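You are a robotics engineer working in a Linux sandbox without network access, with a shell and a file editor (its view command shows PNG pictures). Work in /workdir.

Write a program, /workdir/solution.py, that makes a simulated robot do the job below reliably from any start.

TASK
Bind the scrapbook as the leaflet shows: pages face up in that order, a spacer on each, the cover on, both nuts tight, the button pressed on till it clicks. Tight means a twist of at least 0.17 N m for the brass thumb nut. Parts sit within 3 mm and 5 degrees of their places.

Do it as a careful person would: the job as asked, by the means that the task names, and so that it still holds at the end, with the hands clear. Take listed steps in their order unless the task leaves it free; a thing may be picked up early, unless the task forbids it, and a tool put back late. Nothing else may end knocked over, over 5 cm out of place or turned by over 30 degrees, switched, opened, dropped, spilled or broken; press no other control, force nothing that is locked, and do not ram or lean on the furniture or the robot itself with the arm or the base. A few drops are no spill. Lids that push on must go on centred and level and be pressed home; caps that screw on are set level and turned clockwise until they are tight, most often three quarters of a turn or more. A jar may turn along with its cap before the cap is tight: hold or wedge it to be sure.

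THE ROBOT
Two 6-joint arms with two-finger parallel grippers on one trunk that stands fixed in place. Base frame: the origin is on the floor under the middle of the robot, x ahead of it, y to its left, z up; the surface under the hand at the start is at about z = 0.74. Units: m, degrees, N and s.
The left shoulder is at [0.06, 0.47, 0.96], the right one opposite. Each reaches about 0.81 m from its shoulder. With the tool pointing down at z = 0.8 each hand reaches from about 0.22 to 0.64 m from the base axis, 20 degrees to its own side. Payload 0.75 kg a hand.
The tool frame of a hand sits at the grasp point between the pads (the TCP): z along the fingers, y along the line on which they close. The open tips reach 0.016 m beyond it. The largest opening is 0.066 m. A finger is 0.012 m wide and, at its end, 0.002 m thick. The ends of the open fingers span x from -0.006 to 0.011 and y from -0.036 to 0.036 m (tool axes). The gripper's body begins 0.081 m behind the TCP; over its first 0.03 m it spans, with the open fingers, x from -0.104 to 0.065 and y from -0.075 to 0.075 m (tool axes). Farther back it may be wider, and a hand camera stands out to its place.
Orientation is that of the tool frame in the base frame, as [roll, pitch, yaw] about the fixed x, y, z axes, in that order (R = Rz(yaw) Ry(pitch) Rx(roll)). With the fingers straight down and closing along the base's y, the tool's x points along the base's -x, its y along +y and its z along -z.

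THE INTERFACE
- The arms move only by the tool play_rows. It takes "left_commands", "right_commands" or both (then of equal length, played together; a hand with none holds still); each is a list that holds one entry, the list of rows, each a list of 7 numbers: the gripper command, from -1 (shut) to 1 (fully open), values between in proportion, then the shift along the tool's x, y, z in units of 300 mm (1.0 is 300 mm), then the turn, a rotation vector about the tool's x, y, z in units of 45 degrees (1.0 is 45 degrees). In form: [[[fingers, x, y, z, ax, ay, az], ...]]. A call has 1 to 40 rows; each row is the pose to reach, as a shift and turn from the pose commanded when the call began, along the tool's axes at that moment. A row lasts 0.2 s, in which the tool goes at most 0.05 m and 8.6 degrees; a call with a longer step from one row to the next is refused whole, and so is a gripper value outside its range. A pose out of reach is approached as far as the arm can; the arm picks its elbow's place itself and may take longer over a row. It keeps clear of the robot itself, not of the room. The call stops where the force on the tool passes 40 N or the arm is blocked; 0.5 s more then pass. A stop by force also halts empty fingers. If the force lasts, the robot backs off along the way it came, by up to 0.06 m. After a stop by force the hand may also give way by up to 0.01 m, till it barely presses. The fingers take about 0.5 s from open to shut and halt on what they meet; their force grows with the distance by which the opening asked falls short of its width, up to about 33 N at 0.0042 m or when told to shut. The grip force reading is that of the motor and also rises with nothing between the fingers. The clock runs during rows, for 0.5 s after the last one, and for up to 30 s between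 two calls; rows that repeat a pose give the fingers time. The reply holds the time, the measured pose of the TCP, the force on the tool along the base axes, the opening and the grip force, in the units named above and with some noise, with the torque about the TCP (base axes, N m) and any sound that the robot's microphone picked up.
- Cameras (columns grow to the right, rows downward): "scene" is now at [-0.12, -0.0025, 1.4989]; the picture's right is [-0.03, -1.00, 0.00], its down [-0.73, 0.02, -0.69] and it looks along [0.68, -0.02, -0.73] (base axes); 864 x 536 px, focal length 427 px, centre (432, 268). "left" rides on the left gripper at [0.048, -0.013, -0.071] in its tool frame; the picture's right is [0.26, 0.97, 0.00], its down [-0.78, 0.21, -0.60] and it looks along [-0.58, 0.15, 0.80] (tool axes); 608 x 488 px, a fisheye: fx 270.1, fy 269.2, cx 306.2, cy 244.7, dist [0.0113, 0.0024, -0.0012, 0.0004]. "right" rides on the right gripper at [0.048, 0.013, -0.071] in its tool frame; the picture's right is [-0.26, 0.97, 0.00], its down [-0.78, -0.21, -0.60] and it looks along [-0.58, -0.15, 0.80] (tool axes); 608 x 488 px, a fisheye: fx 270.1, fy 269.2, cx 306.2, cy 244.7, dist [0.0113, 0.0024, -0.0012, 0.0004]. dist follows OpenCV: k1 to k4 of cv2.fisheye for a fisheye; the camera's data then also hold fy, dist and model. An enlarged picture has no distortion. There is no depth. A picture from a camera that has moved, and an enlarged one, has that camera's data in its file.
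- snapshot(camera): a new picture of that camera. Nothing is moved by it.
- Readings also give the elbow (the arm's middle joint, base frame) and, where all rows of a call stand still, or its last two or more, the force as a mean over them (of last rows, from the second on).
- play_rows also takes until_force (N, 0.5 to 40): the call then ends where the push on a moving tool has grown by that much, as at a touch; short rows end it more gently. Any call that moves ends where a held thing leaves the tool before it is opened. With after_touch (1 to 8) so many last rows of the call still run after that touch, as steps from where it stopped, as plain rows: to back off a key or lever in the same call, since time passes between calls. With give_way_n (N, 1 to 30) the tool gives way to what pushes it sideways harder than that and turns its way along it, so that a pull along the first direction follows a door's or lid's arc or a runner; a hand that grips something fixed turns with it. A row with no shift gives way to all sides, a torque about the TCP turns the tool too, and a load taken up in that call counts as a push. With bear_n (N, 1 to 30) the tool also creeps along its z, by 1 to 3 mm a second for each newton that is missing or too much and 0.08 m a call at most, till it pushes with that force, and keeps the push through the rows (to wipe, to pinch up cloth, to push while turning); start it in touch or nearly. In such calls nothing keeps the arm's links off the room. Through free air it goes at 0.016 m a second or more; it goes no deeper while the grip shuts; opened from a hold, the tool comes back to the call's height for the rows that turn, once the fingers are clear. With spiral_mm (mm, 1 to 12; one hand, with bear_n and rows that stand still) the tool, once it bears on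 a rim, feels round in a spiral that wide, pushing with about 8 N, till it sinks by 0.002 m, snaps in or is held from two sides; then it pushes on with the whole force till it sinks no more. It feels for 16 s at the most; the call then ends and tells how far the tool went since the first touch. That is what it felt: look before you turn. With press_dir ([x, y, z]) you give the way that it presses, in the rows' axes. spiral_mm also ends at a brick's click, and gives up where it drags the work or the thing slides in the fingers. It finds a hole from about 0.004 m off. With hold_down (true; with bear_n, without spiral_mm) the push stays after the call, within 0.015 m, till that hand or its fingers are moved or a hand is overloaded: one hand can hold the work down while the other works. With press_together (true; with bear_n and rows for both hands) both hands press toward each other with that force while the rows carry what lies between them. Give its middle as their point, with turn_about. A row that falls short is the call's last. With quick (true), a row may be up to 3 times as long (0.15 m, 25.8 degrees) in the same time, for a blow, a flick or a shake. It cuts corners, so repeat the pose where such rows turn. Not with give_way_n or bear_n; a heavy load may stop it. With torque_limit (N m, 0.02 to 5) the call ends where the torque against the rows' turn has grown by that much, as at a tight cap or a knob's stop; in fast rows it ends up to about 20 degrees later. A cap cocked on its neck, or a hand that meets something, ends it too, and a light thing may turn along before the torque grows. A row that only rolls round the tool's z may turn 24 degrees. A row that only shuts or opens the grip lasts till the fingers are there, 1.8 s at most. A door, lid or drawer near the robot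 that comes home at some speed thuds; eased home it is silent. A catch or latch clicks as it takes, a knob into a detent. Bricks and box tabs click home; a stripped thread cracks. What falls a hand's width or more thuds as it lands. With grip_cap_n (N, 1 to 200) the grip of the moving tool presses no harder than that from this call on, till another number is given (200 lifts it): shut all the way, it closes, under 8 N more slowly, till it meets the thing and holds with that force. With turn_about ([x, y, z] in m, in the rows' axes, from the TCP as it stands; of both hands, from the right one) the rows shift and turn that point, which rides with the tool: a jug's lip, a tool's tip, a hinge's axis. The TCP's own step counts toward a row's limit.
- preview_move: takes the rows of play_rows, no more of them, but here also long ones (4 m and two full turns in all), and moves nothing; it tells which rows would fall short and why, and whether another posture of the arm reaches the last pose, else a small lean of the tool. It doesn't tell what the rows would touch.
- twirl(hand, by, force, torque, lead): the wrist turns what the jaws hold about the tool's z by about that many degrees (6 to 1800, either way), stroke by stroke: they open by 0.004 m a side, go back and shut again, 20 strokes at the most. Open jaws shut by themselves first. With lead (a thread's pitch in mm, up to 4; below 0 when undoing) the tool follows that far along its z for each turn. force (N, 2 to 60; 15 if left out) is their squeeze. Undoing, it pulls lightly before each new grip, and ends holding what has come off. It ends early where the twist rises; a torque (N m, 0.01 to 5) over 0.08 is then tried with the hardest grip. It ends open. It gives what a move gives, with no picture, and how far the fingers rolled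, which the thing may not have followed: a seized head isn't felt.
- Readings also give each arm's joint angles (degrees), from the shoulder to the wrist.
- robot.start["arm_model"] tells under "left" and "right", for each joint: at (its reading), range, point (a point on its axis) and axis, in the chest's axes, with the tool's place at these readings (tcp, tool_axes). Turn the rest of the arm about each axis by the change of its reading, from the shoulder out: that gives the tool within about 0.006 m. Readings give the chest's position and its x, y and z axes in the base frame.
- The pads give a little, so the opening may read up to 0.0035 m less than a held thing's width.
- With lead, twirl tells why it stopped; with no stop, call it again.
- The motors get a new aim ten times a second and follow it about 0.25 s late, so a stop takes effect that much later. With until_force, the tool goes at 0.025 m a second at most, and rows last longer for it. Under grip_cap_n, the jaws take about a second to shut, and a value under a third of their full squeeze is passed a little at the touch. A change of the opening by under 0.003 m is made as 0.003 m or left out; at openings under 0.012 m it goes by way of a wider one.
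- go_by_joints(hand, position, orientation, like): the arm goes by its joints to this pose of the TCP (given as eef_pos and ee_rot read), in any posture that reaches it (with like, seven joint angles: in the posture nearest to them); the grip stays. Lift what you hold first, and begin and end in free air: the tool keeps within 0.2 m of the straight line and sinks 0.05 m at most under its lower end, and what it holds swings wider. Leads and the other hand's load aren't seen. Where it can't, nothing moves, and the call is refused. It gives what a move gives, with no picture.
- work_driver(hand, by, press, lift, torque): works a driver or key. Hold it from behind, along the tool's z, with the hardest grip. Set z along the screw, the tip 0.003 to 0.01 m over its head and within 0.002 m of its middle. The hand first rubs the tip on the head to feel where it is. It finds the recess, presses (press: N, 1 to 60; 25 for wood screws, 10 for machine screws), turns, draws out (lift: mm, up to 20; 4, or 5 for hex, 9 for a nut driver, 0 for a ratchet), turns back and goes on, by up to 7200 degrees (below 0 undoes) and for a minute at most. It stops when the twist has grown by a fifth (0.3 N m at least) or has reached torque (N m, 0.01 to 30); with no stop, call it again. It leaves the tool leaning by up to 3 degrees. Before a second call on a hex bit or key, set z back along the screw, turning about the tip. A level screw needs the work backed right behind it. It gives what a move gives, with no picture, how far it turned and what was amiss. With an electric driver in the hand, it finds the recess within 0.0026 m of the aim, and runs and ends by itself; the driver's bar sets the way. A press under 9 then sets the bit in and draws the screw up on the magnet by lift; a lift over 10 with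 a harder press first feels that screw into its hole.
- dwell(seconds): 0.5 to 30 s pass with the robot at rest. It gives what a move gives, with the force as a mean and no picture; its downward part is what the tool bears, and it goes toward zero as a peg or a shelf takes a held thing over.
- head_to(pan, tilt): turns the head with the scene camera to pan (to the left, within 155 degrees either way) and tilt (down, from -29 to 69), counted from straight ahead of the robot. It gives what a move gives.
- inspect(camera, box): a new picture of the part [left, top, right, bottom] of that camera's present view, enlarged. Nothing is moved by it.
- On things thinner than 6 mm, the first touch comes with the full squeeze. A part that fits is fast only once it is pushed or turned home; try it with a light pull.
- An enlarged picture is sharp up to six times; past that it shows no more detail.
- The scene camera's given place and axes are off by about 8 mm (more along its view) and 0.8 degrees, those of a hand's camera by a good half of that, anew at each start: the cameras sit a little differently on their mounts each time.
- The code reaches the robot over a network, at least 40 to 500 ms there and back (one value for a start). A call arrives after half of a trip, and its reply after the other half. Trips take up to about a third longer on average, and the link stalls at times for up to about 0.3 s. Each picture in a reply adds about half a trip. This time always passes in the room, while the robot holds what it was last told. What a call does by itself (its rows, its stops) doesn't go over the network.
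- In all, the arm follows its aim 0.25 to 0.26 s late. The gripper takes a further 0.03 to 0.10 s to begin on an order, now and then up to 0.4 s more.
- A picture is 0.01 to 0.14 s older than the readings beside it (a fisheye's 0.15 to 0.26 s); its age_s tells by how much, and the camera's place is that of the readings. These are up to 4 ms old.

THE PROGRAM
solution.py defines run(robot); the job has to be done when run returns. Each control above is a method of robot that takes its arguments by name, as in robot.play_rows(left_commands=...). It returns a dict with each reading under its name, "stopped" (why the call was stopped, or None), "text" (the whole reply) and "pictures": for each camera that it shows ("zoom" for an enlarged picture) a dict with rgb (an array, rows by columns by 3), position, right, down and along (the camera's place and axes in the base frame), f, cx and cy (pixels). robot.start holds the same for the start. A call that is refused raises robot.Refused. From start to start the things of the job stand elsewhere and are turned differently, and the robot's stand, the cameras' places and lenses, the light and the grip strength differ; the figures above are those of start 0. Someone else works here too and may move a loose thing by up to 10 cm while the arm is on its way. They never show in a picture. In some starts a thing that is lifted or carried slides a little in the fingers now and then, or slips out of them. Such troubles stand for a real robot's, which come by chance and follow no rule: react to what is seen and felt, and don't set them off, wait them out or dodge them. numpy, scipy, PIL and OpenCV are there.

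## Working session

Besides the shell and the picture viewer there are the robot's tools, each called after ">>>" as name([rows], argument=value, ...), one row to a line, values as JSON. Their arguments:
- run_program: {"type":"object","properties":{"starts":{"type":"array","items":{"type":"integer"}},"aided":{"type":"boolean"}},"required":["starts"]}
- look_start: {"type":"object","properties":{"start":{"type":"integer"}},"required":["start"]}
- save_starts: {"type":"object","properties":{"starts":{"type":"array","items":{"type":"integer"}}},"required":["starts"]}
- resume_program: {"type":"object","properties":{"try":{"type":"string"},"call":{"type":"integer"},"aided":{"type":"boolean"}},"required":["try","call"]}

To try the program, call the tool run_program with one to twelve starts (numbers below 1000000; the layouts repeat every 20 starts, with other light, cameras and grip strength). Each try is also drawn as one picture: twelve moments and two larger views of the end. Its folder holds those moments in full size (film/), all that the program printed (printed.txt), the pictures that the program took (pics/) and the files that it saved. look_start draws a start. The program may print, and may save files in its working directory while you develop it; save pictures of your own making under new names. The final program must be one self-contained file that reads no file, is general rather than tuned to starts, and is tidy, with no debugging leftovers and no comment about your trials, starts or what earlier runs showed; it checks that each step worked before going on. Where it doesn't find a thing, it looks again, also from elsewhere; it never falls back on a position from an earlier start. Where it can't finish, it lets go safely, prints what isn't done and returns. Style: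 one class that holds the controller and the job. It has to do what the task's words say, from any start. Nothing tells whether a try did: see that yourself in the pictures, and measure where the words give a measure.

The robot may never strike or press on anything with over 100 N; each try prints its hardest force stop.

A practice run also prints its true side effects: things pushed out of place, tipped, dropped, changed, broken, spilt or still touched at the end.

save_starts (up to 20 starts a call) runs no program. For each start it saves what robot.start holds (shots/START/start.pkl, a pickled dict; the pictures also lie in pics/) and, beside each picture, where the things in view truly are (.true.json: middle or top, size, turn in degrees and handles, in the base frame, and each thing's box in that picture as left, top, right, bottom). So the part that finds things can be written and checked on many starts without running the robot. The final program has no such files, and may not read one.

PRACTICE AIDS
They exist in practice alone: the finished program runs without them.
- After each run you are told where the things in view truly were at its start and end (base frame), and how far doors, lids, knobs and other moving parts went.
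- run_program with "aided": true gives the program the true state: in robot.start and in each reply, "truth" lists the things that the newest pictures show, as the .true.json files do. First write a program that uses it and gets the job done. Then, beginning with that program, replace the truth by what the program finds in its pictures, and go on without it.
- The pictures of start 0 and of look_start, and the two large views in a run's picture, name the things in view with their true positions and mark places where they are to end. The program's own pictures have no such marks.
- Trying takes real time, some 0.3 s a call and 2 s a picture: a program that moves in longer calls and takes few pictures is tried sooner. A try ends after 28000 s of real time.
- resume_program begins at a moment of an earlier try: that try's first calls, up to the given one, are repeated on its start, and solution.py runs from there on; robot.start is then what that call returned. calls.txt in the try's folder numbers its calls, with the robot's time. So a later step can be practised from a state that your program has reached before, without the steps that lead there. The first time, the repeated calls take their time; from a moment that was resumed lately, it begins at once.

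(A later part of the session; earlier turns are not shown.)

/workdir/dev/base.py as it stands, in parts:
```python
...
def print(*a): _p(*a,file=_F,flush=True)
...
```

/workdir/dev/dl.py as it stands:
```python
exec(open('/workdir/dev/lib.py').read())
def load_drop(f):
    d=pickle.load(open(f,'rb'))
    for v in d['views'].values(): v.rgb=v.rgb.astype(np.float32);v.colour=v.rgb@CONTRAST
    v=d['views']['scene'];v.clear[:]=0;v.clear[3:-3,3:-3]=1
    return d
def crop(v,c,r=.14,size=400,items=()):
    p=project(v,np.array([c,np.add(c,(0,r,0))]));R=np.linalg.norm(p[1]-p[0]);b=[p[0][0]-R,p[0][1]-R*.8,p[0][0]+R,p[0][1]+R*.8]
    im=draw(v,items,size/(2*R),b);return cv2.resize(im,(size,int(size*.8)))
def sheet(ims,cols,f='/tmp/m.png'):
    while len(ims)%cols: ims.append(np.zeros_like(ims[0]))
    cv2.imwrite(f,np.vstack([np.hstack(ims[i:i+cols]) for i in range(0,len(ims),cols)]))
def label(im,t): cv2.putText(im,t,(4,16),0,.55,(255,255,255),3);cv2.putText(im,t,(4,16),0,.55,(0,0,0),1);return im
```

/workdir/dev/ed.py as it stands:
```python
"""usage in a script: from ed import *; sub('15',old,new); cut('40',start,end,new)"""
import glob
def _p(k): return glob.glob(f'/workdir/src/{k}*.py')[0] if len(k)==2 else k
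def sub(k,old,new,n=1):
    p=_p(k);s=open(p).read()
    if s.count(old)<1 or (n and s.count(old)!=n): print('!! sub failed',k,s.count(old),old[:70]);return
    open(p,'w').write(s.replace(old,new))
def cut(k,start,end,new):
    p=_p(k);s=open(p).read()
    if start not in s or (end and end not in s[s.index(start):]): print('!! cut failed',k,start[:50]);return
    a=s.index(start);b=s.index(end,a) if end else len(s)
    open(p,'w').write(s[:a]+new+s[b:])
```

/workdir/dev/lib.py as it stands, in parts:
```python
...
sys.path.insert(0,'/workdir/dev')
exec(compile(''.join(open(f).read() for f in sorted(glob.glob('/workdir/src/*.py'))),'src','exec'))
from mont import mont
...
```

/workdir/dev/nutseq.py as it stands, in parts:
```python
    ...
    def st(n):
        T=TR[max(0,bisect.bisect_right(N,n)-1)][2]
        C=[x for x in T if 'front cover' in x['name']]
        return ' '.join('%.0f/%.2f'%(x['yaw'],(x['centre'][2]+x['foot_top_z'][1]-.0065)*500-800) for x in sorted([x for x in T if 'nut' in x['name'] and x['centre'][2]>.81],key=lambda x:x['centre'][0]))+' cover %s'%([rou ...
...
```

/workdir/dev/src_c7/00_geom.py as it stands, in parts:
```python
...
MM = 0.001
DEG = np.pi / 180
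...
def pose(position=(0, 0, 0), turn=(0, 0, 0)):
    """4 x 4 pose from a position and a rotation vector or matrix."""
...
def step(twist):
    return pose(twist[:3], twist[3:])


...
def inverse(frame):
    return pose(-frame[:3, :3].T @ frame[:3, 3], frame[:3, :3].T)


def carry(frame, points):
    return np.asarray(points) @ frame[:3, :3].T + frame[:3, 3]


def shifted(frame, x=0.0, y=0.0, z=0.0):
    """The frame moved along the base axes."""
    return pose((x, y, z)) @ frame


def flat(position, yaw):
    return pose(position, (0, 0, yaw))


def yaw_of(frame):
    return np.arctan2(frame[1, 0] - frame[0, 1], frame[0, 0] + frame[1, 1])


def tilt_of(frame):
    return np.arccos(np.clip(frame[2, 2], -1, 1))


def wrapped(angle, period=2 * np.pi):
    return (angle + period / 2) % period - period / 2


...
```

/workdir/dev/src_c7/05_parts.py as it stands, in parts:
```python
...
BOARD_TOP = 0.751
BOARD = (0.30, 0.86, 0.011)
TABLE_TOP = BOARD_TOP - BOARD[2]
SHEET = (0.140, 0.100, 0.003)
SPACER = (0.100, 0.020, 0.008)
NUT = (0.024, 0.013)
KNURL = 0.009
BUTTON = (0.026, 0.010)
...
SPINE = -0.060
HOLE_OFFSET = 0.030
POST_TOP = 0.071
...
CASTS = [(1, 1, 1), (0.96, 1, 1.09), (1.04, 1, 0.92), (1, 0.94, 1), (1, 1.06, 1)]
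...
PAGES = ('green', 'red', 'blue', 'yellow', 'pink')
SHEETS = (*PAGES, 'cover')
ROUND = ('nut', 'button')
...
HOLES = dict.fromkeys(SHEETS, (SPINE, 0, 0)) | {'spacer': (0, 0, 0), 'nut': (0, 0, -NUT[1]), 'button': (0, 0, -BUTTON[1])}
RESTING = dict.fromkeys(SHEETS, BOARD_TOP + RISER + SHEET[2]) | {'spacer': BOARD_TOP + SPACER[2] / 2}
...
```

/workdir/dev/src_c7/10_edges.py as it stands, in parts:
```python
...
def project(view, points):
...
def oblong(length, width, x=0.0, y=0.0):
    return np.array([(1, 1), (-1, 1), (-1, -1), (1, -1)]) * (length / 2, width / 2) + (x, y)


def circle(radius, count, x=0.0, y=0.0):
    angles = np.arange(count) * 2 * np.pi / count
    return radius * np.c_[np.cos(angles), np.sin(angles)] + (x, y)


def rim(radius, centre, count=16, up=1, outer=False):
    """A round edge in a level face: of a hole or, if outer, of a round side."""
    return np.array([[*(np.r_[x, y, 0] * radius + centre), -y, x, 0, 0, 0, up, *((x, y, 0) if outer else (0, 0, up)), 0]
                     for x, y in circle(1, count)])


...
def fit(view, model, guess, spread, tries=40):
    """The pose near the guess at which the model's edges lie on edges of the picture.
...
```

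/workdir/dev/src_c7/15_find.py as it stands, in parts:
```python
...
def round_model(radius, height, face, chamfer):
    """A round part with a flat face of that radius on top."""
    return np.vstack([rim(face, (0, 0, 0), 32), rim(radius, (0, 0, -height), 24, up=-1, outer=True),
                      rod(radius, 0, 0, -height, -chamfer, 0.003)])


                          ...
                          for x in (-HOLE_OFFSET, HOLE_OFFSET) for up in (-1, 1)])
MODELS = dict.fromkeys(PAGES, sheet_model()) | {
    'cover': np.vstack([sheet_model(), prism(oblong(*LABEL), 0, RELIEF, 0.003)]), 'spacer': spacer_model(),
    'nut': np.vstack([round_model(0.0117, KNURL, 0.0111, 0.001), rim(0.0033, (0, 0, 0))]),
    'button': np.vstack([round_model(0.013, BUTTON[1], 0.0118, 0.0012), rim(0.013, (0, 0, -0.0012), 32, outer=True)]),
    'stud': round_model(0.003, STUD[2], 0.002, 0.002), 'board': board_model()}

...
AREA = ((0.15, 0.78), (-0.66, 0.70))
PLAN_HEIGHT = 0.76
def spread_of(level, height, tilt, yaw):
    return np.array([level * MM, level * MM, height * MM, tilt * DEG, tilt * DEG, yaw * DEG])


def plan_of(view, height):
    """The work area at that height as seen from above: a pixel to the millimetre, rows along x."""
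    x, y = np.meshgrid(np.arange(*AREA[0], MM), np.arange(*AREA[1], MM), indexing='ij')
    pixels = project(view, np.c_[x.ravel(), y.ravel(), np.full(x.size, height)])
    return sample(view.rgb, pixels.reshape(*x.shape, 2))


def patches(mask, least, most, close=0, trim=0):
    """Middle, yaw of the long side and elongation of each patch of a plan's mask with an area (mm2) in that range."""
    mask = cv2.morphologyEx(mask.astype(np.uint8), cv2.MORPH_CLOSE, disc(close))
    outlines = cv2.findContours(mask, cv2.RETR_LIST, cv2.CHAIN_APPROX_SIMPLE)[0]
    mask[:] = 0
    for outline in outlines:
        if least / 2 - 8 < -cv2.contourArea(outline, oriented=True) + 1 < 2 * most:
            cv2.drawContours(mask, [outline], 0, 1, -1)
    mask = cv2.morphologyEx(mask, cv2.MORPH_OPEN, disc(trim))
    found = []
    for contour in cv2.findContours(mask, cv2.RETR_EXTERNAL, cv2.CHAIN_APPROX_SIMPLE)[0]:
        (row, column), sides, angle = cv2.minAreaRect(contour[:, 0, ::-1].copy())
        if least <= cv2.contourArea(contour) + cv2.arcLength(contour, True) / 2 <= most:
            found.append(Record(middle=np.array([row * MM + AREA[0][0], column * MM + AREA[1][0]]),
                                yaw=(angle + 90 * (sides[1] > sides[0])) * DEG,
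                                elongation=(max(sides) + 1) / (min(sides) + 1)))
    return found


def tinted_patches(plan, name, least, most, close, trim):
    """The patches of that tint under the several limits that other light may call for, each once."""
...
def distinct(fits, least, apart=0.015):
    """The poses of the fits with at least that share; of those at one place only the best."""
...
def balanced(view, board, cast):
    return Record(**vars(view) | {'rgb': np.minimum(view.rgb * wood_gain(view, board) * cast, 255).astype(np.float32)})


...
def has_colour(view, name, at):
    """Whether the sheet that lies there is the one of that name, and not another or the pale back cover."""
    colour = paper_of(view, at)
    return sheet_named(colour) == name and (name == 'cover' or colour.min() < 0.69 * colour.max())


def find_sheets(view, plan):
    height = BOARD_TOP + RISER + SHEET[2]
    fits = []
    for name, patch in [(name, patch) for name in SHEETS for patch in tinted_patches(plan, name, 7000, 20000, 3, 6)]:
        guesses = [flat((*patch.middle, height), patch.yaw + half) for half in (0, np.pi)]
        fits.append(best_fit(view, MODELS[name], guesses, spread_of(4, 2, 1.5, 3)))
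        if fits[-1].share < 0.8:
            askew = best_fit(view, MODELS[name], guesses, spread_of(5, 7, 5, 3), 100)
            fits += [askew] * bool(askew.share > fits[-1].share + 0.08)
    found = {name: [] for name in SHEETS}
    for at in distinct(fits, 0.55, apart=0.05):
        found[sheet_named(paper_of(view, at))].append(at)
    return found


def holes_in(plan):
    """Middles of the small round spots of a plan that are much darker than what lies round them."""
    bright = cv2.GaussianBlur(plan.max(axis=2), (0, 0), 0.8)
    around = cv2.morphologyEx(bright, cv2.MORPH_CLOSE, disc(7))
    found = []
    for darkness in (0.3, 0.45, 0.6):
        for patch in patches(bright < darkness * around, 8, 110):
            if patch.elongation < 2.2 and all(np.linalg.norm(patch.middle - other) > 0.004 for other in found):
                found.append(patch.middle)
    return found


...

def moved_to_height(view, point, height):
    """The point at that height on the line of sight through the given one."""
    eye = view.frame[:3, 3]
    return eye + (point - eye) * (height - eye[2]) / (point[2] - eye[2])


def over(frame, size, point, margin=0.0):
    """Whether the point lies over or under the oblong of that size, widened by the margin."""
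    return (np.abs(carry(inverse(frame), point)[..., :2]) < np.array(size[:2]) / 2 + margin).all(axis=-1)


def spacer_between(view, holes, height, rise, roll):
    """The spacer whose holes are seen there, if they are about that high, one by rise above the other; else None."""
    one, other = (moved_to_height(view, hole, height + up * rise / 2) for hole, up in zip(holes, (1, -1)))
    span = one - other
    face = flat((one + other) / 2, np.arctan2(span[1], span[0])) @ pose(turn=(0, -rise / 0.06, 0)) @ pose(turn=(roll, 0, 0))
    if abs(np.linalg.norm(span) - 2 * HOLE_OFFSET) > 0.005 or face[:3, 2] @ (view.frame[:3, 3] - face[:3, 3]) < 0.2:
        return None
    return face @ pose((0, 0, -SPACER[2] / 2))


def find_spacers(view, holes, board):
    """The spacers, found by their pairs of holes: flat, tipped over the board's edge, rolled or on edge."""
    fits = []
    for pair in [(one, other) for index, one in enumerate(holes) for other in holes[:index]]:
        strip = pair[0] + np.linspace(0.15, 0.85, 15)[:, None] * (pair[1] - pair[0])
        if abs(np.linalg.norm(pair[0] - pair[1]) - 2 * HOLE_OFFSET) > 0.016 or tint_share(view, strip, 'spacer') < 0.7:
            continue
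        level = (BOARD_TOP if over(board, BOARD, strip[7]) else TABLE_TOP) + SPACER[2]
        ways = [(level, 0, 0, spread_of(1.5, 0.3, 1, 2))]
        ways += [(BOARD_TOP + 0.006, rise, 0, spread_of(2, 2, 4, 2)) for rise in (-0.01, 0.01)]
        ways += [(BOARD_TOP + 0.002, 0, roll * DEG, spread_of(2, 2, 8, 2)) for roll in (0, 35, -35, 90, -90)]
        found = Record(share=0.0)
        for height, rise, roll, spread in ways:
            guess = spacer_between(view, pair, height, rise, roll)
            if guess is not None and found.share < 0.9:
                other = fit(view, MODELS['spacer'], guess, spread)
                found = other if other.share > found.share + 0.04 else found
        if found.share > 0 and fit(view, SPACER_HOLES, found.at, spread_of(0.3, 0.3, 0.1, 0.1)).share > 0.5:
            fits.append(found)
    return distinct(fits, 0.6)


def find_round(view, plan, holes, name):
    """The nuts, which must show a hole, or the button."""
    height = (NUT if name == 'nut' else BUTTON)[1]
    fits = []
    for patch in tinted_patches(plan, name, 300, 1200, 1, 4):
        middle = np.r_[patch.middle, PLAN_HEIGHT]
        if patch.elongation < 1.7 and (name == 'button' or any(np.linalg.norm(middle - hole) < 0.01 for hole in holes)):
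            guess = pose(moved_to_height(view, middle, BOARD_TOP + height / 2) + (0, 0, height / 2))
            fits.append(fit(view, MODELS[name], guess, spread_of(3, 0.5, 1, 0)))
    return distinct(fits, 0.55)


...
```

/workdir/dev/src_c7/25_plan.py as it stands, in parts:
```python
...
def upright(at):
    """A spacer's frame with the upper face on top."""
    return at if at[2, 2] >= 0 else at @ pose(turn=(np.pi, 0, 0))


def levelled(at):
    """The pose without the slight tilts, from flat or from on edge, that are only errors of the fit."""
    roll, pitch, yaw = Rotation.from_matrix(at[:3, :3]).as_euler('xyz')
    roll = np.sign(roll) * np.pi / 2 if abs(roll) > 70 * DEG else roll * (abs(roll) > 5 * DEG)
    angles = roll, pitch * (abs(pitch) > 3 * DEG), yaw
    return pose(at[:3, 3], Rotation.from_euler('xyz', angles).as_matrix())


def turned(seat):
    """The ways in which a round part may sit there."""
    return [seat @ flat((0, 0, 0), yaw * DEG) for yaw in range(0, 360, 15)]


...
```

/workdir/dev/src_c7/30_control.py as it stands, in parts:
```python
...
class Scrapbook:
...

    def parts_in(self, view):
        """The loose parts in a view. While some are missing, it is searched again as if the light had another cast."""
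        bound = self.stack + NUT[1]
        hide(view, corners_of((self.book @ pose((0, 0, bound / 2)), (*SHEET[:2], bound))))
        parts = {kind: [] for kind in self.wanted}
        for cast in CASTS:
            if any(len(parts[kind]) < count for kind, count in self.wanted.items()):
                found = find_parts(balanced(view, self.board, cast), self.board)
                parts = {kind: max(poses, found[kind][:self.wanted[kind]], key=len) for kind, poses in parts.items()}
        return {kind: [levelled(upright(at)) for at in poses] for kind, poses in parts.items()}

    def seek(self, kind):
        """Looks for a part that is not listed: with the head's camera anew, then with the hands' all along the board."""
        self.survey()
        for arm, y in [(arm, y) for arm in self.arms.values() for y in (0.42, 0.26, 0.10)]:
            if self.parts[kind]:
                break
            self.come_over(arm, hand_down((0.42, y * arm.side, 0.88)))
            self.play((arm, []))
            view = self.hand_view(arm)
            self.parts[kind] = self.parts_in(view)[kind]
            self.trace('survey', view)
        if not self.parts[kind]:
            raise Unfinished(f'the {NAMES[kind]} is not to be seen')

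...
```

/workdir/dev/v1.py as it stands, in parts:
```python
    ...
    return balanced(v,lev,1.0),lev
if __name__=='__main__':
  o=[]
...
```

View /tmp/m.png

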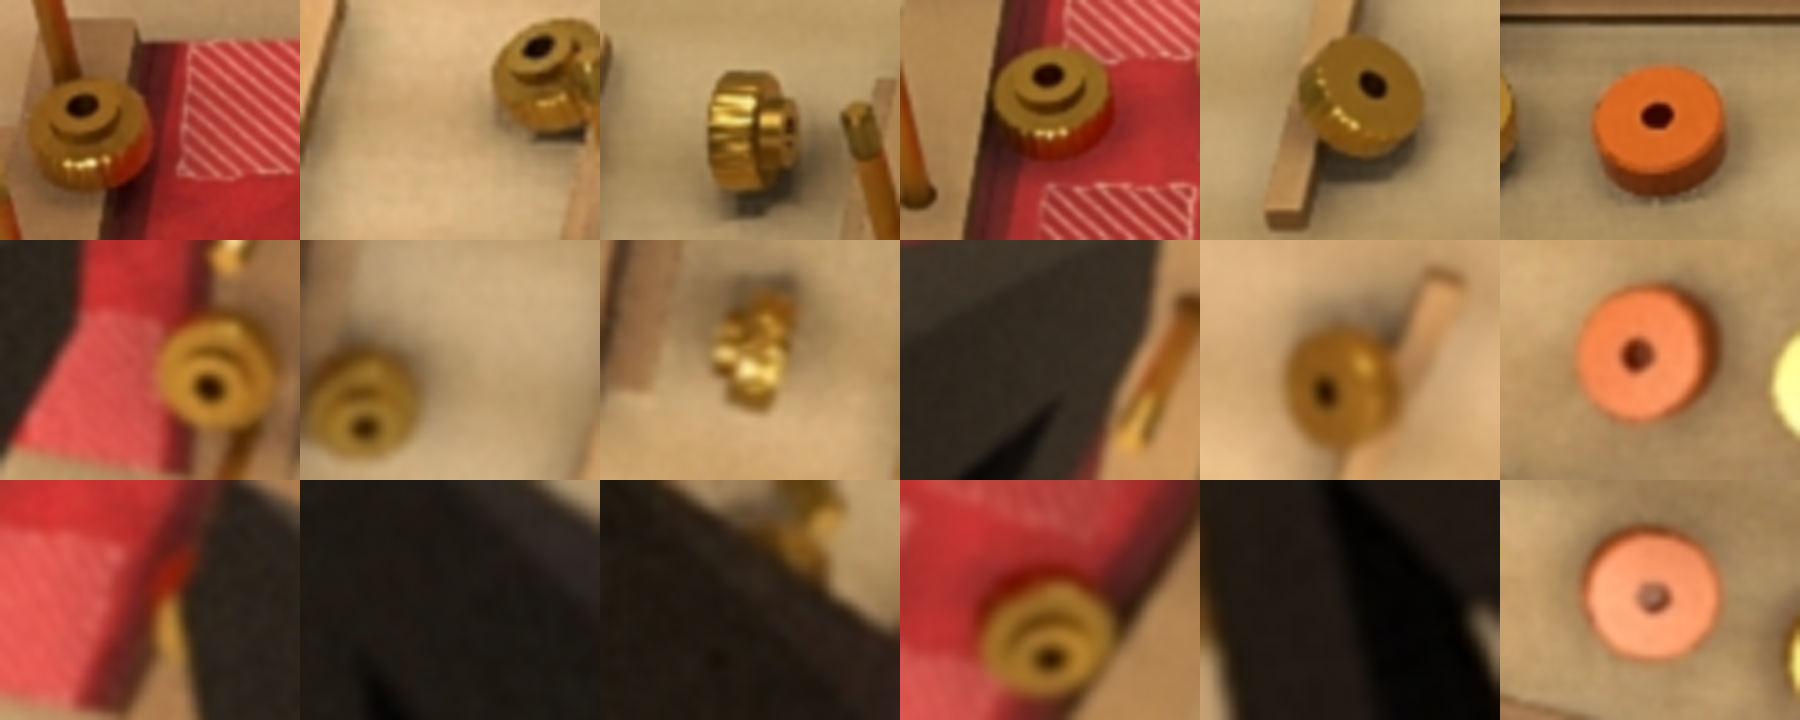

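```bash
cd /workdir; PYTHONPATH=dev python3 - <<'E'
from ed import *
sub('10',"""    'nut': np.vstack([round_model(0.0117, KNURL, 0.0111, 0.001), rim(0.0033, (0, 0, 0))]),
    'button': np.vstack([round_model(0.013, BUTTON[1], 0.0118, 0.0012), rim(0.013, (0, 0, -0.0012), 32, outer=True)]),
""","""    'nut': np.vstack([round_model(0.0117, KNURL, 0.0111, 0.001), rim(0.0033, (0, 0, 0)), COLLAR]),
    'button': np.vstack([round_model(0.013, BUTTON[1], 0.0118, 0.0012), rim(0.013, (0, 0, -0.0012), 32, outer=True),
                         rim(0.0033, (0, 0, -BUTTON[1]), up=-1)]),
""")
sub('10',"MODELS = dict.fromkeys(PAGES","COLLAR = np.vstack([rim(radius, (0, 0, -NUT[1]), up=-1) for radius in (0.0033, 0.0065)])\nMODELS = dict.fromkeys(PAGES")
sub('15','''def plan_of(view''','''def with_depth(spread, view, at, depth):
    """The spread as twists, with a doubt about the distance from that view's camera added."""
    sight = carry(inverse(at), view.frame[:3, 3])
    return np.c_[np.diag(spread), np.r_[sight / np.linalg.norm(sight) * depth * MM, 0, 0, 0]]


def plan_of(view''')
sub('15','''    """Middle, yaw of the long side and elongation of each patch of a plan's mask with an area (mm2) in that range."""''','''    """Outline, middle, yaw of the long side and elongation of each patch of a plan's mask with an area (mm2) in that range."""''')
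sub('15','''            found.append(Record(middle=np.array([row * MM + AREA[0][0], column * MM + AREA[1][0]]),
                                yaw=''','''            origin = np.array(AREA)[:, 0]
            found.append(Record(outline=origin + contour[:, 0, ::-1] * MM, middle=origin + np.array([row, column]) * MM,
                                yaw=''')
cut('15','def find_sheets','def holes_in','''def moved_to_height(view, points, height):
    """The points at that height on the lines of sight through the given ones."""
    eye = view.frame[:3, 3]
    return eye + (points - eye) * (height - eye[2]) / (points[..., 2:] - eye[2])


def poses_covering(view, patch):
    """Poses, raised and tilted as need be, in which a sheet would be seen to cover the patch."""
    ways, corners = circle(1, 16).T, np.c_[oblong(*SHEET[:2]), np.zeros(4)]
    middle = moved_to_height(view, np.r_[patch.middle, PLAN_HEIGHT], BOARD_TOP + POST_TOP / 2)
    spread, poses = spread_of(20, 20, 25, 45), []

    def misses(state):
        seen = moved_to_height(view, carry(level @ step(spread * state), corners), PLAN_HEIGHT)[:, :2]
        return np.r_[((seen @ ways).max(axis=0) - (patch.outline @ ways).max(axis=0)) / 0.002, state]
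    for level in (flat(middle, patch.yaw), flat(middle, patch.yaw + np.pi / 2)):
        for tilt in circle(1.5, 4):
            result = least_squares(misses, np.r_[0, 0, 0, tilt, 0], method='lm', ftol=1e-3)
            at = level @ step(spread * result.x)
            if result.cost < 40 and all(np.abs(at[:3, :3] - other[:3, :3]).max() > 0.1 for other in poses):
                poses.append(at)
    return poses


def fit_sheet(view, name, patch):
    """A sheet on that patch. It lies flat on its risers unless a slanting pose fits much better."""
    def both_ways(at, spread, tries):
        return [fit(view, MODELS[name], guess, spread(guess), tries) for guess in (at, at @ flat((0, 0, 0), np.pi))]
    level = flat((*patch.middle, RESTING[name]), patch.yaw)
    found = max(both_ways(level, lambda at: spread_of(4, 2, 1.5, 3), 40), key=lambda found: found.share)
    if found.share > 0.8:
        return found
    slanting = [other for at in poses_covering(view, patch)
                for other in both_ways(at, lambda at: with_depth(spread_of(2, 2, 5, 2), view, at, 15), 100)]
    return max([found, *slanting], key=lambda other: other.share + 0.08 * (other is found))


def find_sheets(view, plan):
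    fits = [fit_sheet(view, name, patch) for name in SHEETS for patch in tinted_patches(plan, name, 4000, 24000, 3, 6)]
    poses = distinct(fits, 0.55, apart=0.02)
    return {name: [at for at in poses if has_colour(view, name, at)] for name in SHEETS}


''')
cut('15','def moved_to_height(view, point, height)','def over(','')
sub('15','''def spacer_between(''','''def ground_at(view, point, height, surfaces):
    """The height of the top surface (a pose and a size) on which a thing that high may lie if it is seen at the point."""
    return max((frame[2, 3] for frame, size in surfaces if over(frame, size, moved_to_height(view, point, frame[2, 3] + height))),
               default=TABLE_TOP)


def spacer_between(''')
sub('15','def find_spacers(view, holes, board):','def find_spacers(view, holes, surfaces):')
sub('15',"""        level = (BOARD_TOP if over(board, BOARD, strip[7]) else TABLE_TOP) + SPACER[2]
        ways = [(level, 0, 0,""","""        ways = [(ground_at(view, strip[7], SPACER[2], surfaces) + SPACER[2], 0, 0,""")
cut('15','def find_round',None,'''def lying(kind, axis, tilt):
    """The pose of a round part that touches level ground when tilted about that axis."""
    diameter, height = NUT if kind == 'nut' else BUTTON
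    return pose((0, 0, diameter / 2 * abs(np.sin(tilt)) + height * max(0, np.cos(tilt))), np.multiply(axis, tilt))


def find_round(view, plan, holes, kind, surfaces):
    """The nuts or the button: upright or else on the side, upside down or slanting. An upright nut must show its hole."""
    fits = []
    for patch in tinted_patches(plan, kind, 250, 1200, 1, 4):
        middle = np.r_[patch.middle, PLAN_HEIGHT]
        ground, found = ground_at(view, middle, 0.006, surfaces), Record(share=0.0)
        holed = any(np.linalg.norm(middle - hole) < 0.01 for hole in holes)
        ways = [(0, 0), (180, 0)] * (holed or kind == 'button')
        ways += [(tilt, yaw) for tilt in (90, 30, 150) for yaw in range(0, 360, 30 if tilt == 90 else 60)]
        for tilt, yaw in ways:
            if patch.elongation < 1.9 and (found.share < 0.8 or tilt == 180):
                guess = flat((0, 0, ground), yaw * DEG) @ lying(kind, (1, 0, 0), tilt * DEG)
                centre = carry(guess, (0, 0, -0.006))
                guess = shifted(guess, *(moved_to_height(view, middle, centre[2]) - centre))
                other = fit(view, MODELS[kind], guess, spread_of(2, 2, 10, 0) if tilt % 180 else spread_of(3, 0.5, 1, 0))
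                other.share -= 0.15 * (tilt % 180 > 0)
                found = other if other.share > found.share else found
        fits.append(found)
    return distinct(fits, 0.55)


def find_parts(view, surfaces):
    """For each kind of part, the poses of those that are to be seen. Small ones may lie on the surfaces or on a sheet."""
    plan = plan_of(view, PLAN_HEIGHT)
    parts = find_sheets(view, plan)
    sheets = [at for name in SHEETS for at in parts[name]]
    surfaces = surfaces + [(at, SHEET) for at in sheets if tilt_of(at) < 5 * DEG]
    punched = [moved_to_height(view, carry(at, (SPINE, y, 0)), PLAN_HEIGHT) for at in sheets for y in (-HOLE_OFFSET, HOLE_OFFSET)]
    holes = [np.r_[hole, PLAN_HEIGHT] for hole in holes_in(plan)]
    holes = [hole for hole in holes if all(np.linalg.norm(hole - other) > 0.005 for other in punched)]
    parts |= {kind: find_round(view, plan, holes, kind, surfaces) for kind in ROUND}
    holes = [hole for hole in holes if not any(over(at, (NUT[0], NUT[0]), hole) for at in parts['nut'])]
    return parts | {'spacer': find_spacers(view, holes, surfaces)}
''')
cut('30','    def parts_in(self, view):','    def seek(','''    def on_posts(self, kind, at):
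        """Whether the part sits on the posts."""
        holes = carry(inverse(self.book) @ at, HOLES[kind])[:2]
        off = np.hypot(holes[0] - SPINE, abs(holes[1]) - HOLE_OFFSET * (kind == 'nut'))
        return off < 0.008 and abs(at[2, 2]) > np.cos(4 * DEG)

    def parts_in(self, view):
        """The loose parts in a view. While some are missing, it is searched again as if the light had another cast."""
        surfaces = [(self.board, BOARD), (self.book @ pose((0, 0, self.stack)), SHEET)]
        parts = {kind: [] for kind in self.wanted}
        for cast in CASTS:
            if any(len(parts[kind]) < count for kind, count in self.wanted.items()):
                for kind, poses in find_parts(balanced(view, self.board, cast), surfaces).items():
                    loose = [levelled(upright(at) if kind == 'spacer' else at) for at in poses if not self.on_posts(kind, at)]
                    parts[kind] = max(parts[kind], loose[:self.wanted[kind]], key=len)
        return parts

''')
cut('25','def levelled','def turned','''def levelled(at):
    """The pose without the slight tilts, from flat or from on edge, that are only errors of the fit."""
    roll, pitch, yaw = Rotation.from_matrix(at[:3, :3]).as_euler('xyz')
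    off = wrapped(roll, np.pi / 2)
    roll -= off * (abs(off) < (20 if abs(np.sin(roll)) > 0.7 else 5) * DEG)
    return pose(at[:3, 3], Rotation.from_euler('xyz', (roll, pitch * (abs(pitch) > 3 * DEG), yaw)).as_matrix())


''')
E
cat > dev/v20.py <<'E'
"""survey on drop pictures against the truth"""
exec(open('/workdir/dev/dl.py').read())
from multiprocessing import Pool
def kind_of(n):
    for k in ('spacer','nut','button',*PAGES): 
        if k in n: return k
    return 'cover' if 'front cover' in n else None
def centre(k,at): return carry(at,(0,0,{'nut':-.0065,'button':-.005,'spacer':0}.get(k,.0025)))
def one(f):
    d=load_drop(f);j=Scrapbook.__new__(Scrapbook);vars(j).update(d['state']);v=d['views']['scene'];t0=time.process_time()
    P=j.parts_in(v);out='%s %-6s %4.1fs'%(f[14:-4],d['kind'],time.process_time()-t0);ims=[]
    tb=[x for x in d['truth'] if 'board' in x['name']][0]['centre'];off=np.r_[j.board[:2,3]-tb[:2],0]
    for k in P:
        T=[x for x in d['truth'] if kind_of(x['name'])==k]
        for at in P[k]:
            t=min(T,key=lambda t:np.linalg.norm(centre(k,at)-off-t['centre']));e=(centre(k,at)-off-t['centre'])*1e3
            tt=t['tilt'] if k!='spacer' else min(t['tilt'],180-t['tilt']);ye=wrapped(yaw_of(at)-t['yaw']*DEG)/DEG if k in SHEETS else 0
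            bad=np.abs(e).max()>6 or abs(tilt_of(at)/DEG-tt)>8 or abs(ye)>15
            if bad or tt>3 and k==d['kind']: out+=' | %s%s %s %.0f/%d y%.0f'%('BAD ' if bad else '',k,e.round().astype(int),tilt_of(at)/DEG,tt,ye)
            if bad: ims.append(label(crop(v,at[:3,3],.12 if k in SHEETS else .06,300,[(MODELS[k],at)]),f[14:-4]+k))
        if len(P[k])<j.wanted[k]: out+=' | %s %s'%('MISSING' if k==d['kind'] else 'missing',k)
    pickle.dump(P,open('/tmp/P_%s.pkl'%f[14:-4].replace('/','_'),'wb'))
    return out,ims
if __name__=='__main__':
    F=[f for f in sorted(glob.glob('runs/036_start*/drop*.pkl')) if not sys.argv[1:] or any(a in f for a in sys.argv[1:])];I=[]
    for o,ims in Pool(2).imap(one,F): print(o,flush=True);I+=ims
    if I: sheet(I[:30],6)
E
time python3 dev/v20.py start85 start99
```

```text
!! sub failed 10 0     'nut': np.vstack([round_model(0.0117, KNURL, 0.0111, 0.001), rim(0
!! sub failed 10 0 MODELS = dict.fromkeys(PAGES
85/drop339 nut     1.9s | BAD nut [3 0 0] 180/0 y0 | nut [-1  1  1] 180/180 y0 | BAD button [-1  0  0] 180/0 y0
85/drop361 spacer  1.8s | BAD nut [3 0 0] 180/0 y0 | BAD button [-1  0  0] 180/0 y0
85/drop383 button  1.7s | BAD nut [3 0 1] 180/0 y0 | BAD nut [-8 -1  6] 149/180 y0 | BAD button [-1 -1  0] 180/0 y0
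85/drop405 nut     1.6s | nut [-2  2  1] 180/180 y0 | BAD button [-1 -1  0] 180/0 y0
85/drop426 spacer  1.4s | BAD nut [3 0 1] 180/0 y0 | BAD button [-1 -1  0] 180/0 y0
85/drop448 button  1.9s | BAD button [-4  0  4] 180/19 y0
85/drop470 nut     2.3s | BAD nut [-4  0  9] 180/0 y0 | nut [-6  0  6] 174/180 y0 | BAD button [-3  0  4] 0/19 y0multiprocessing.pool.RemoteTraceback: 
"""
Traceback (most recent call last):
  File "/workdir/dev/v20.py", line 12, in one
    tb=[x for x in d['truth'] if 'board' in x['name']][0]['centre'];off=np.r_[j.board[:2,3]-tb[:2],0]
       ~~~~~~~~~~~~~~~~~~~~~~~~~~~~~~~~~~~~~~~~~~~~~~~^^^
IndexError: list index out of range
"""

The above exception was the direct cause of the following exception:

Traceback (most recent call last):
  File "/workdir/dev/v20.py", line 26, in <module>
    for o,ims in Pool(2).imap(one,F): print(o,flush=True);I+=ims
                 ~~~~~~~~~~~~^^^^^^^
IndexError: list index out of range

real	0m8.838s
user	0m16.625s
sys	0m0.427s
```

```bash
cd /workdir; grep -n "^MODELS\|^def sheet_model\|^SPACER_HOLES" src/*.py; PYTHONPATH=dev python3 - <<'E'
from ed import *
import glob
k=[f for f in glob.glob('/workdir/src/*.py') if '\nMODELS' in open(f).read()][0]
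sub(k,"""    'nut': np.vstack([round_model(0.0117, KNURL, 0.0111, 0.001), rim(0.0033, (0, 0, 0))]),
    'button': np.vstack([round_model(0.013, BUTTON[1], 0.0118, 0.0012), rim(0.013, (0, 0, -0.0012), 32, outer=True)]),
""","""    'nut': np.vstack([round_model(0.0117, KNURL, 0.0111, 0.001), rim(0.0033, (0, 0, 0)), COLLAR]),
    'button': np.vstack([round_model(0.013, BUTTON[1], 0.0118, 0.0012), rim(0.013, (0, 0, -0.0012), 32, outer=True),
                         rim(0.0033, (0, 0, -BUTTON[1]), up=-1)]),
""")
sub(k,"MODELS = dict.fromkeys(PAGES","COLLAR = np.vstack([rim(radius, (0, 0, -NUT[1]), up=-1) for radius in (0.0033, 0.0065)])\nMODELS = dict.fromkeys(PAGES")
sub('/workdir/dev/v20.py',"""tb=[x for x in d['truth'] if 'board' in x['name']][0]['centre'];""","""tb=([x['centre'] for x in d['truth'] if 'board' in x['name']]+[j.board[:3,3]])[0];""")
E
time python3 dev/v20.py start85 start99
```

```text
src/15_find.py:3:def sheet_model():
src/15_find.py:30:SPACER_HOLES = np.vstack([rim(0.00375, (x, 0, up * SPACER[2] / 2), up=up)
src/15_find.py:32:MODELS = dict.fromkeys(PAGES, sheet_model()) | {
85/drop339 nut     2.0s | nut [-1  2  1] 180/180 y0
85/drop361 spacer  1.9s
85/drop383 button  1.7s | BAD nut [-7  0  7] 180/180 y0
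85/drop405 nut     1.6s | nut [-1  2  1] 180/180 y0
85/drop426 spacer  1.5s
85/drop448 button  1.7s | BAD nut [-6  0  5] 90/180 y0 | BAD button [-3  0  4] 0/19 y0
85/drop470 nut     2.1s | BAD nut [-7 -1  8] 0/0 y0 | nut [-6  0  6] 180/180 y0 | BAD button [-3  0  4] 0/19 y0
85/drop492 blue    2.7s | BAD blue [ 2 14 -6] 6/7 y1 | BAD yellow [ 3 12  2] 0/0 y1 | BAD pink [-4 10  1] 0/0 y1 | BAD cover [ 4 13  2] 0/0 y1 | BAD spacer [5 9 0] 0/0 y0 | BAD spacer [ 1 11  0] 0/0 y0 | BAD spacer [1 9 0] 0/0 y0 | BAD nut [-7 10  8] 0/0 y0 | BAD nut [-8 11  7] 180/180 y0 | BAD button [-3 11  4] 0/19 y0
85/drop535 yellow  2.0s | BAD blue [ 3  3 -6] 6/7 y1 | BAD nut [-7 -1  8] 0/0 y0 | BAD button [-3  0  4] 0/19 y0
85/drop557 pink    7.8s | missing blue | BAD pink [ 3  2 -3] 35/50 y-1 | BAD nut [-127 -149   -8] 90/0 y0 | BAD nut [ -96 -147   -7] 90/0 y0 | BAD button [ -6 -15   4] 180/19 y0
85/drop651 yellow  8.5s | missing blue | yellow [2 1 0] 8/10 y1 | BAD pink [ 2  1 -2] 34/50 y1 | BAD nut [   5 -168  -14] 90/0 y0 | BAD nut [ -23 -147  -12] 90/0 y0 | BAD button [-12  -8  11] 90/19 y0
85/drop732 cover  10.1s | BAD yellow [ 6  0 -6] 0/9 y-6 | BAD pink [ 50  28 -81] 30/11 y6 | cover [0 0 1] 11/11 y1 | BAD nut [  6  90 -18] 111/180 y0 | missing button
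99/drop223 nut     1.9s | BAD button [0 1 0] 180/0 y0
99/drop270 spacer  1.9s | BAD button [0 1 0] 180/0 y0
99/drop293 button  2.3s | BAD button [-7 -2 11] 21/19 y0
99/drop314 nut     2.1s | BAD button [-7 -2 11] 20/19 y0
99/drop336 spacer  1.9s | BAD button [-7 -2 11] 19/19 y0
99/drop360 nut     2.0s | nut [ 1 -1  0] 180/180 y0 | BAD button [-8 -2 10] 21/19 y0
99/drop382 blue    2.2s | BAD blue [ 50  -5 -42] 43/48 y99 | BAD yellow [ -1 -15   2] 0/0 y-0 | BAD pink [  3 -13   1] 0/0 y-1 | BAD cover [ -3 -14   2] 0/0 y-1 | BAD spacer [ -2 -14   0] 0/0 y0 | BAD spacer [ -3 -13   0] 0/0 y0 | BAD spacer [  0 -12   0] 0/0 y0 | BAD nut [  0 -13   0] 0/0 y0 | BAD nut [-18 -88   7] 51/180 y0 | BAD button [ -6 -16  10] 159/19 y0
99/drop425 yellow 12.1s | BAD blue [ 47   8 -40] 43/48 y99 | yellow [-2  0  2] 12/13 y-0 | BAD nut [-178  476  -26] 57/180 y0 | missing nut | missing button
99/drop447 pink    9.9s | BAD blue [ 47  24 -57] 47/46 y118 | BAD yellow [  7  -1 -10] 0/13 y-9 | pink [0 0 2] 37/37 y-0 | BAD nut [18 42 17] 90/0 y0 | missing button
99/drop522 cover  10.4s | BAD blue [ 47  23 -55] 47/46 y117 | missing yellow | missing pink | BAD cover [  3   5 -15] 33/24 y-180 | BAD nut [38 73  6] 90/0 y0 | missing nut | missing button
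real	0m50.989s
user	1m30.914s
sys	0m0.850s
```

```bash
cd /workdir; cat > /tmp/a.py <<'E'
exec(open('/workdir/dev/dl.py').read())
ims=[]
for f,name in [('99/drop382','blue'),('99/drop522','cover'),('88/drop512','blue'),('95/drop744','yellow'),('85/drop557','pink'),('95/drop698','cover')]:
    d=load_drop('runs/036_start'+f+'.pkl');v=balanced(d['views']['scene'],d['board'],1);plan=plan_of(v,PLAN_HEIGHT)
    t=[x for x in d['truth'] if name in x['name'] and 'back' not in x['name'] and 'button' not in x['name']][0];print(f,t['centre'],t['tilt'],t['yaw'])
    row=[]
    for p in tinted_patches(plan,name,4000,24000,3,6):
        print('  patch',p.middle,cv2.contourArea((p.outline*1e3).astype(np.float32)))
        im=crop(v,t['centre'],.13,300);c=project(v,np.array([t['centre'],np.add(t['centre'],(0,.13,0))]));R=np.linalg.norm(c[1]-c[0])
        u=(project(v,np.c_[p.outline,np.full(len(p.outline),PLAN_HEIGHT)])-c[0]+(R,.8*R))*150/R;cv2.polylines(im,[u.astype(np.int32)],True,(0,255,0));row.append(im)
        for at in poses_covering(v,p):
            for g in (at,at@flat((0,0,0),np.pi)):
                o=fit(v,MODELS[name],g,with_depth(spread_of(2,2,5,2),v,g,15),100)
                print('     ',g[:3,3]*1e3,'%.0f %.0f'%(tilt_of(g)/DEG,yaw_of(g)/DEG),'->',o.at[:3,3]*1e3,'%.0f %.0f sh %.2f'%(tilt_of(o.at)/DEG,yaw_of(o.at)/DEG,o.share))
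    ims+=row[:3]
sheet(ims,6)
E
python3 /tmp/a.py
```

```text
99/drop382 [0.464, 0.261, 0.807] 48 -83.0
  patch [0.51 0.25] 6799.5
      [513.5  258.21 752.6 ] 72 127 -> [526.64 261.76 737.37] 71 122 sh 0.54
      [513.5  258.21 752.6 ] 72 -53 -> [525.87 261.2  738.77] 71 -57 sh 0.51
      [490.96 252.21 776.62] 72 -126 -> [486.89 246.83 785.79] 74 -121 sh 0.68
      [490.96 252.21 776.62] 72 54 -> [488.75 247.17 784.88] 74 59 sh 0.68
      [492.75 252.91 774.54] 108 -119 -> [511.05 256.18 753.32] 107 -120 sh 0.59
      [492.75 252.91 774.54] 108 61 -> [486.99 243.99 786.1 ] 107 65 sh 0.66
      [497.69 252.43 778.35] 41 -159 -> [517.1  255.01 759.87] 43 -162 sh 0.75
      [497.69 252.43 778.35] 41 21 -> [513.89 254.55 762.76] 43 16 sh 0.85
99/drop522 [0.437, 0.069, 0.784] 24 -90.0
  patch [0.44 0.23] 4128.0
  patch [0.45 0.06] 15868.5
      [450.51  65.47 752.83] 26 -91 -> [464.45  69.66 729.47] 21 -92 sh 0.48
      [450.51  65.47 752.83] 26 89 -> [441.9   61.52 767.01] 33 90 sh 0.57
  patch [0.44 0.07] 10176.0
  patch [0.45 0.06] 17261.0
      [432.75  66.79 775.56] 18 84 -> [417.95  61.39 795.59] 25 84 sh 0.50
      [432.75  66.79 775.56] 18 -96 -> [437.32  68.17 767.12] 21 -94 sh 0.43
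88/drop512 [0.441, 0.29, 0.797] 36 -91.0
  patch [0.49 0.28] 7935.0
      [466.98 273.82 788.07] 30 -168 -> [425.71 257.68 835.34] 30 -169 sh 0.75
      [466.98 273.82 788.07] 30 12 -> [494.85 279.82 758.12] 31 7 sh 0.88
      [465.75 276.65 780.11] 70 54 -> [479.77 277.17 767.92] 73 58 sh 0.73
      [465.75 276.65 780.11] 70 -126 -> [478.82 276.99 768.67] 73 -122 sh 0.75
      [465.31 276.43 780.63] 70 -127 -> [479.06 276.96 768.58] 73 -122 sh 0.73
      [465.31 276.43 780.63] 70 53 -> [479.06 276.99 768.5 ] 73 58 sh 0.73
      [466.23 276.84 779.51] 109 -148 -> [458.29 266.63 792.24] 107 -143 sh 0.67
      [466.23 276.84 779.51] 109 32 -> [458.55 266.39 792.61] 107 37 sh 0.73
      [495.15 292.36 747.44] 39 -100 -> [494.98 286.47 752.17] 41 -97 sh 0.85
      [495.15 292.36 747.44] 39 80 -> [513.08 295.4  729.77] 43 80 sh 0.81
  patch [0.49 0.28] 7650.5
      [478.69 278.56 768.27] 70 49 -> [487.09 278.54 760.87] 73 54 sh 0.61
      [478.69 278.56 768.27] 70 -131 -> [481.09 278.17 766.63] 72 -123 sh 0.68
      [484.31 278.59 771.19] 30 -165 -> [506.56 285.69 743.7 ] 30 -169 sh 0.74
      [484.31 278.59 771.19] 30 15 -> [507.49 286.37 742.35] 31 8 sh 0.86
95/drop744 [0.507, 0.275, 0.797] 37 -89.0
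  patch [0.55 0.29] 8321.0
      [568.88 299.73 732.37] 36 90 -> [573.03 295.16 732.18] 41 87 sh 0.84
      [568.88 299.73 732.37] 36 -90 -> [571.93 294.27 733.76] 41 -93 sh 0.89
      [565.61 293.59 736.85] 101 126 -> [563.42 289.92 736.83] 98 127 sh 0.57
      [565.61 293.59 736.85] 101 -54 -> [562.23 291.23 738.85] 97 -53 sh 0.54
      [508.58 272.83 795.78] 69 -126 -> [494.24 260.72 817.36] 69 -119 sh 0.72
      [508.58 272.83 795.78] 69 54 -> [492.33 260.33 819.26] 69 61 sh 0.72
      [509.55 273.26 794.72] 69 55 -> [494.81 261.   816.63] 69 61 sh 0.76
      [509.55 273.26 794.72] 69 -125 -> [494.68 260.87 816.78] 69 -119 sh 0.72
      [506.59 269.05 806.64] 31 -169 -> [521.22 267.89 794.97] 33 -171 sh 0.81
      [506.59 269.05 806.64] 31 11 -> [523.55 268.19 793.19] 33 9 sh 0.85
      [551.87 292.98 750.7 ] 39 -96 -> [520.94 280.52 784.62] 38 -90 sh 0.96
      [551.87 292.98 750.7 ] 39 84 -> [511.27 274.52 796.81] 37 91 sh 0.87
85/drop557 [0.427, 0.205, 0.798] 50 -75.0
  patch [0.46 0.23] 12747.0
95/drop698 [0.438, 0.034, 0.772] 16 -145.0
  patch [0.45 0.04] 13704.0
      [451.97  35.49 751.08] 18 39 -> [428.5   31.68 784.6 ] 18 37 sh 0.64
      [451.97  35.49 751.08] 18 -141 -> [444.05  34.66 768.61] 16 -144 sh 0.91
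      [344.79  25.08 892.69] 43 140 -> [336.27  25.64 908.39] 44 141 sh 0.61
      [344.79  25.08 892.69] 43 -40 -> [338.89  26.01 905.34] 43 -39 sh 0.57
  patch [0.46 0.05] 5530.5
  patch [0.46 0.07] 17148.0
```

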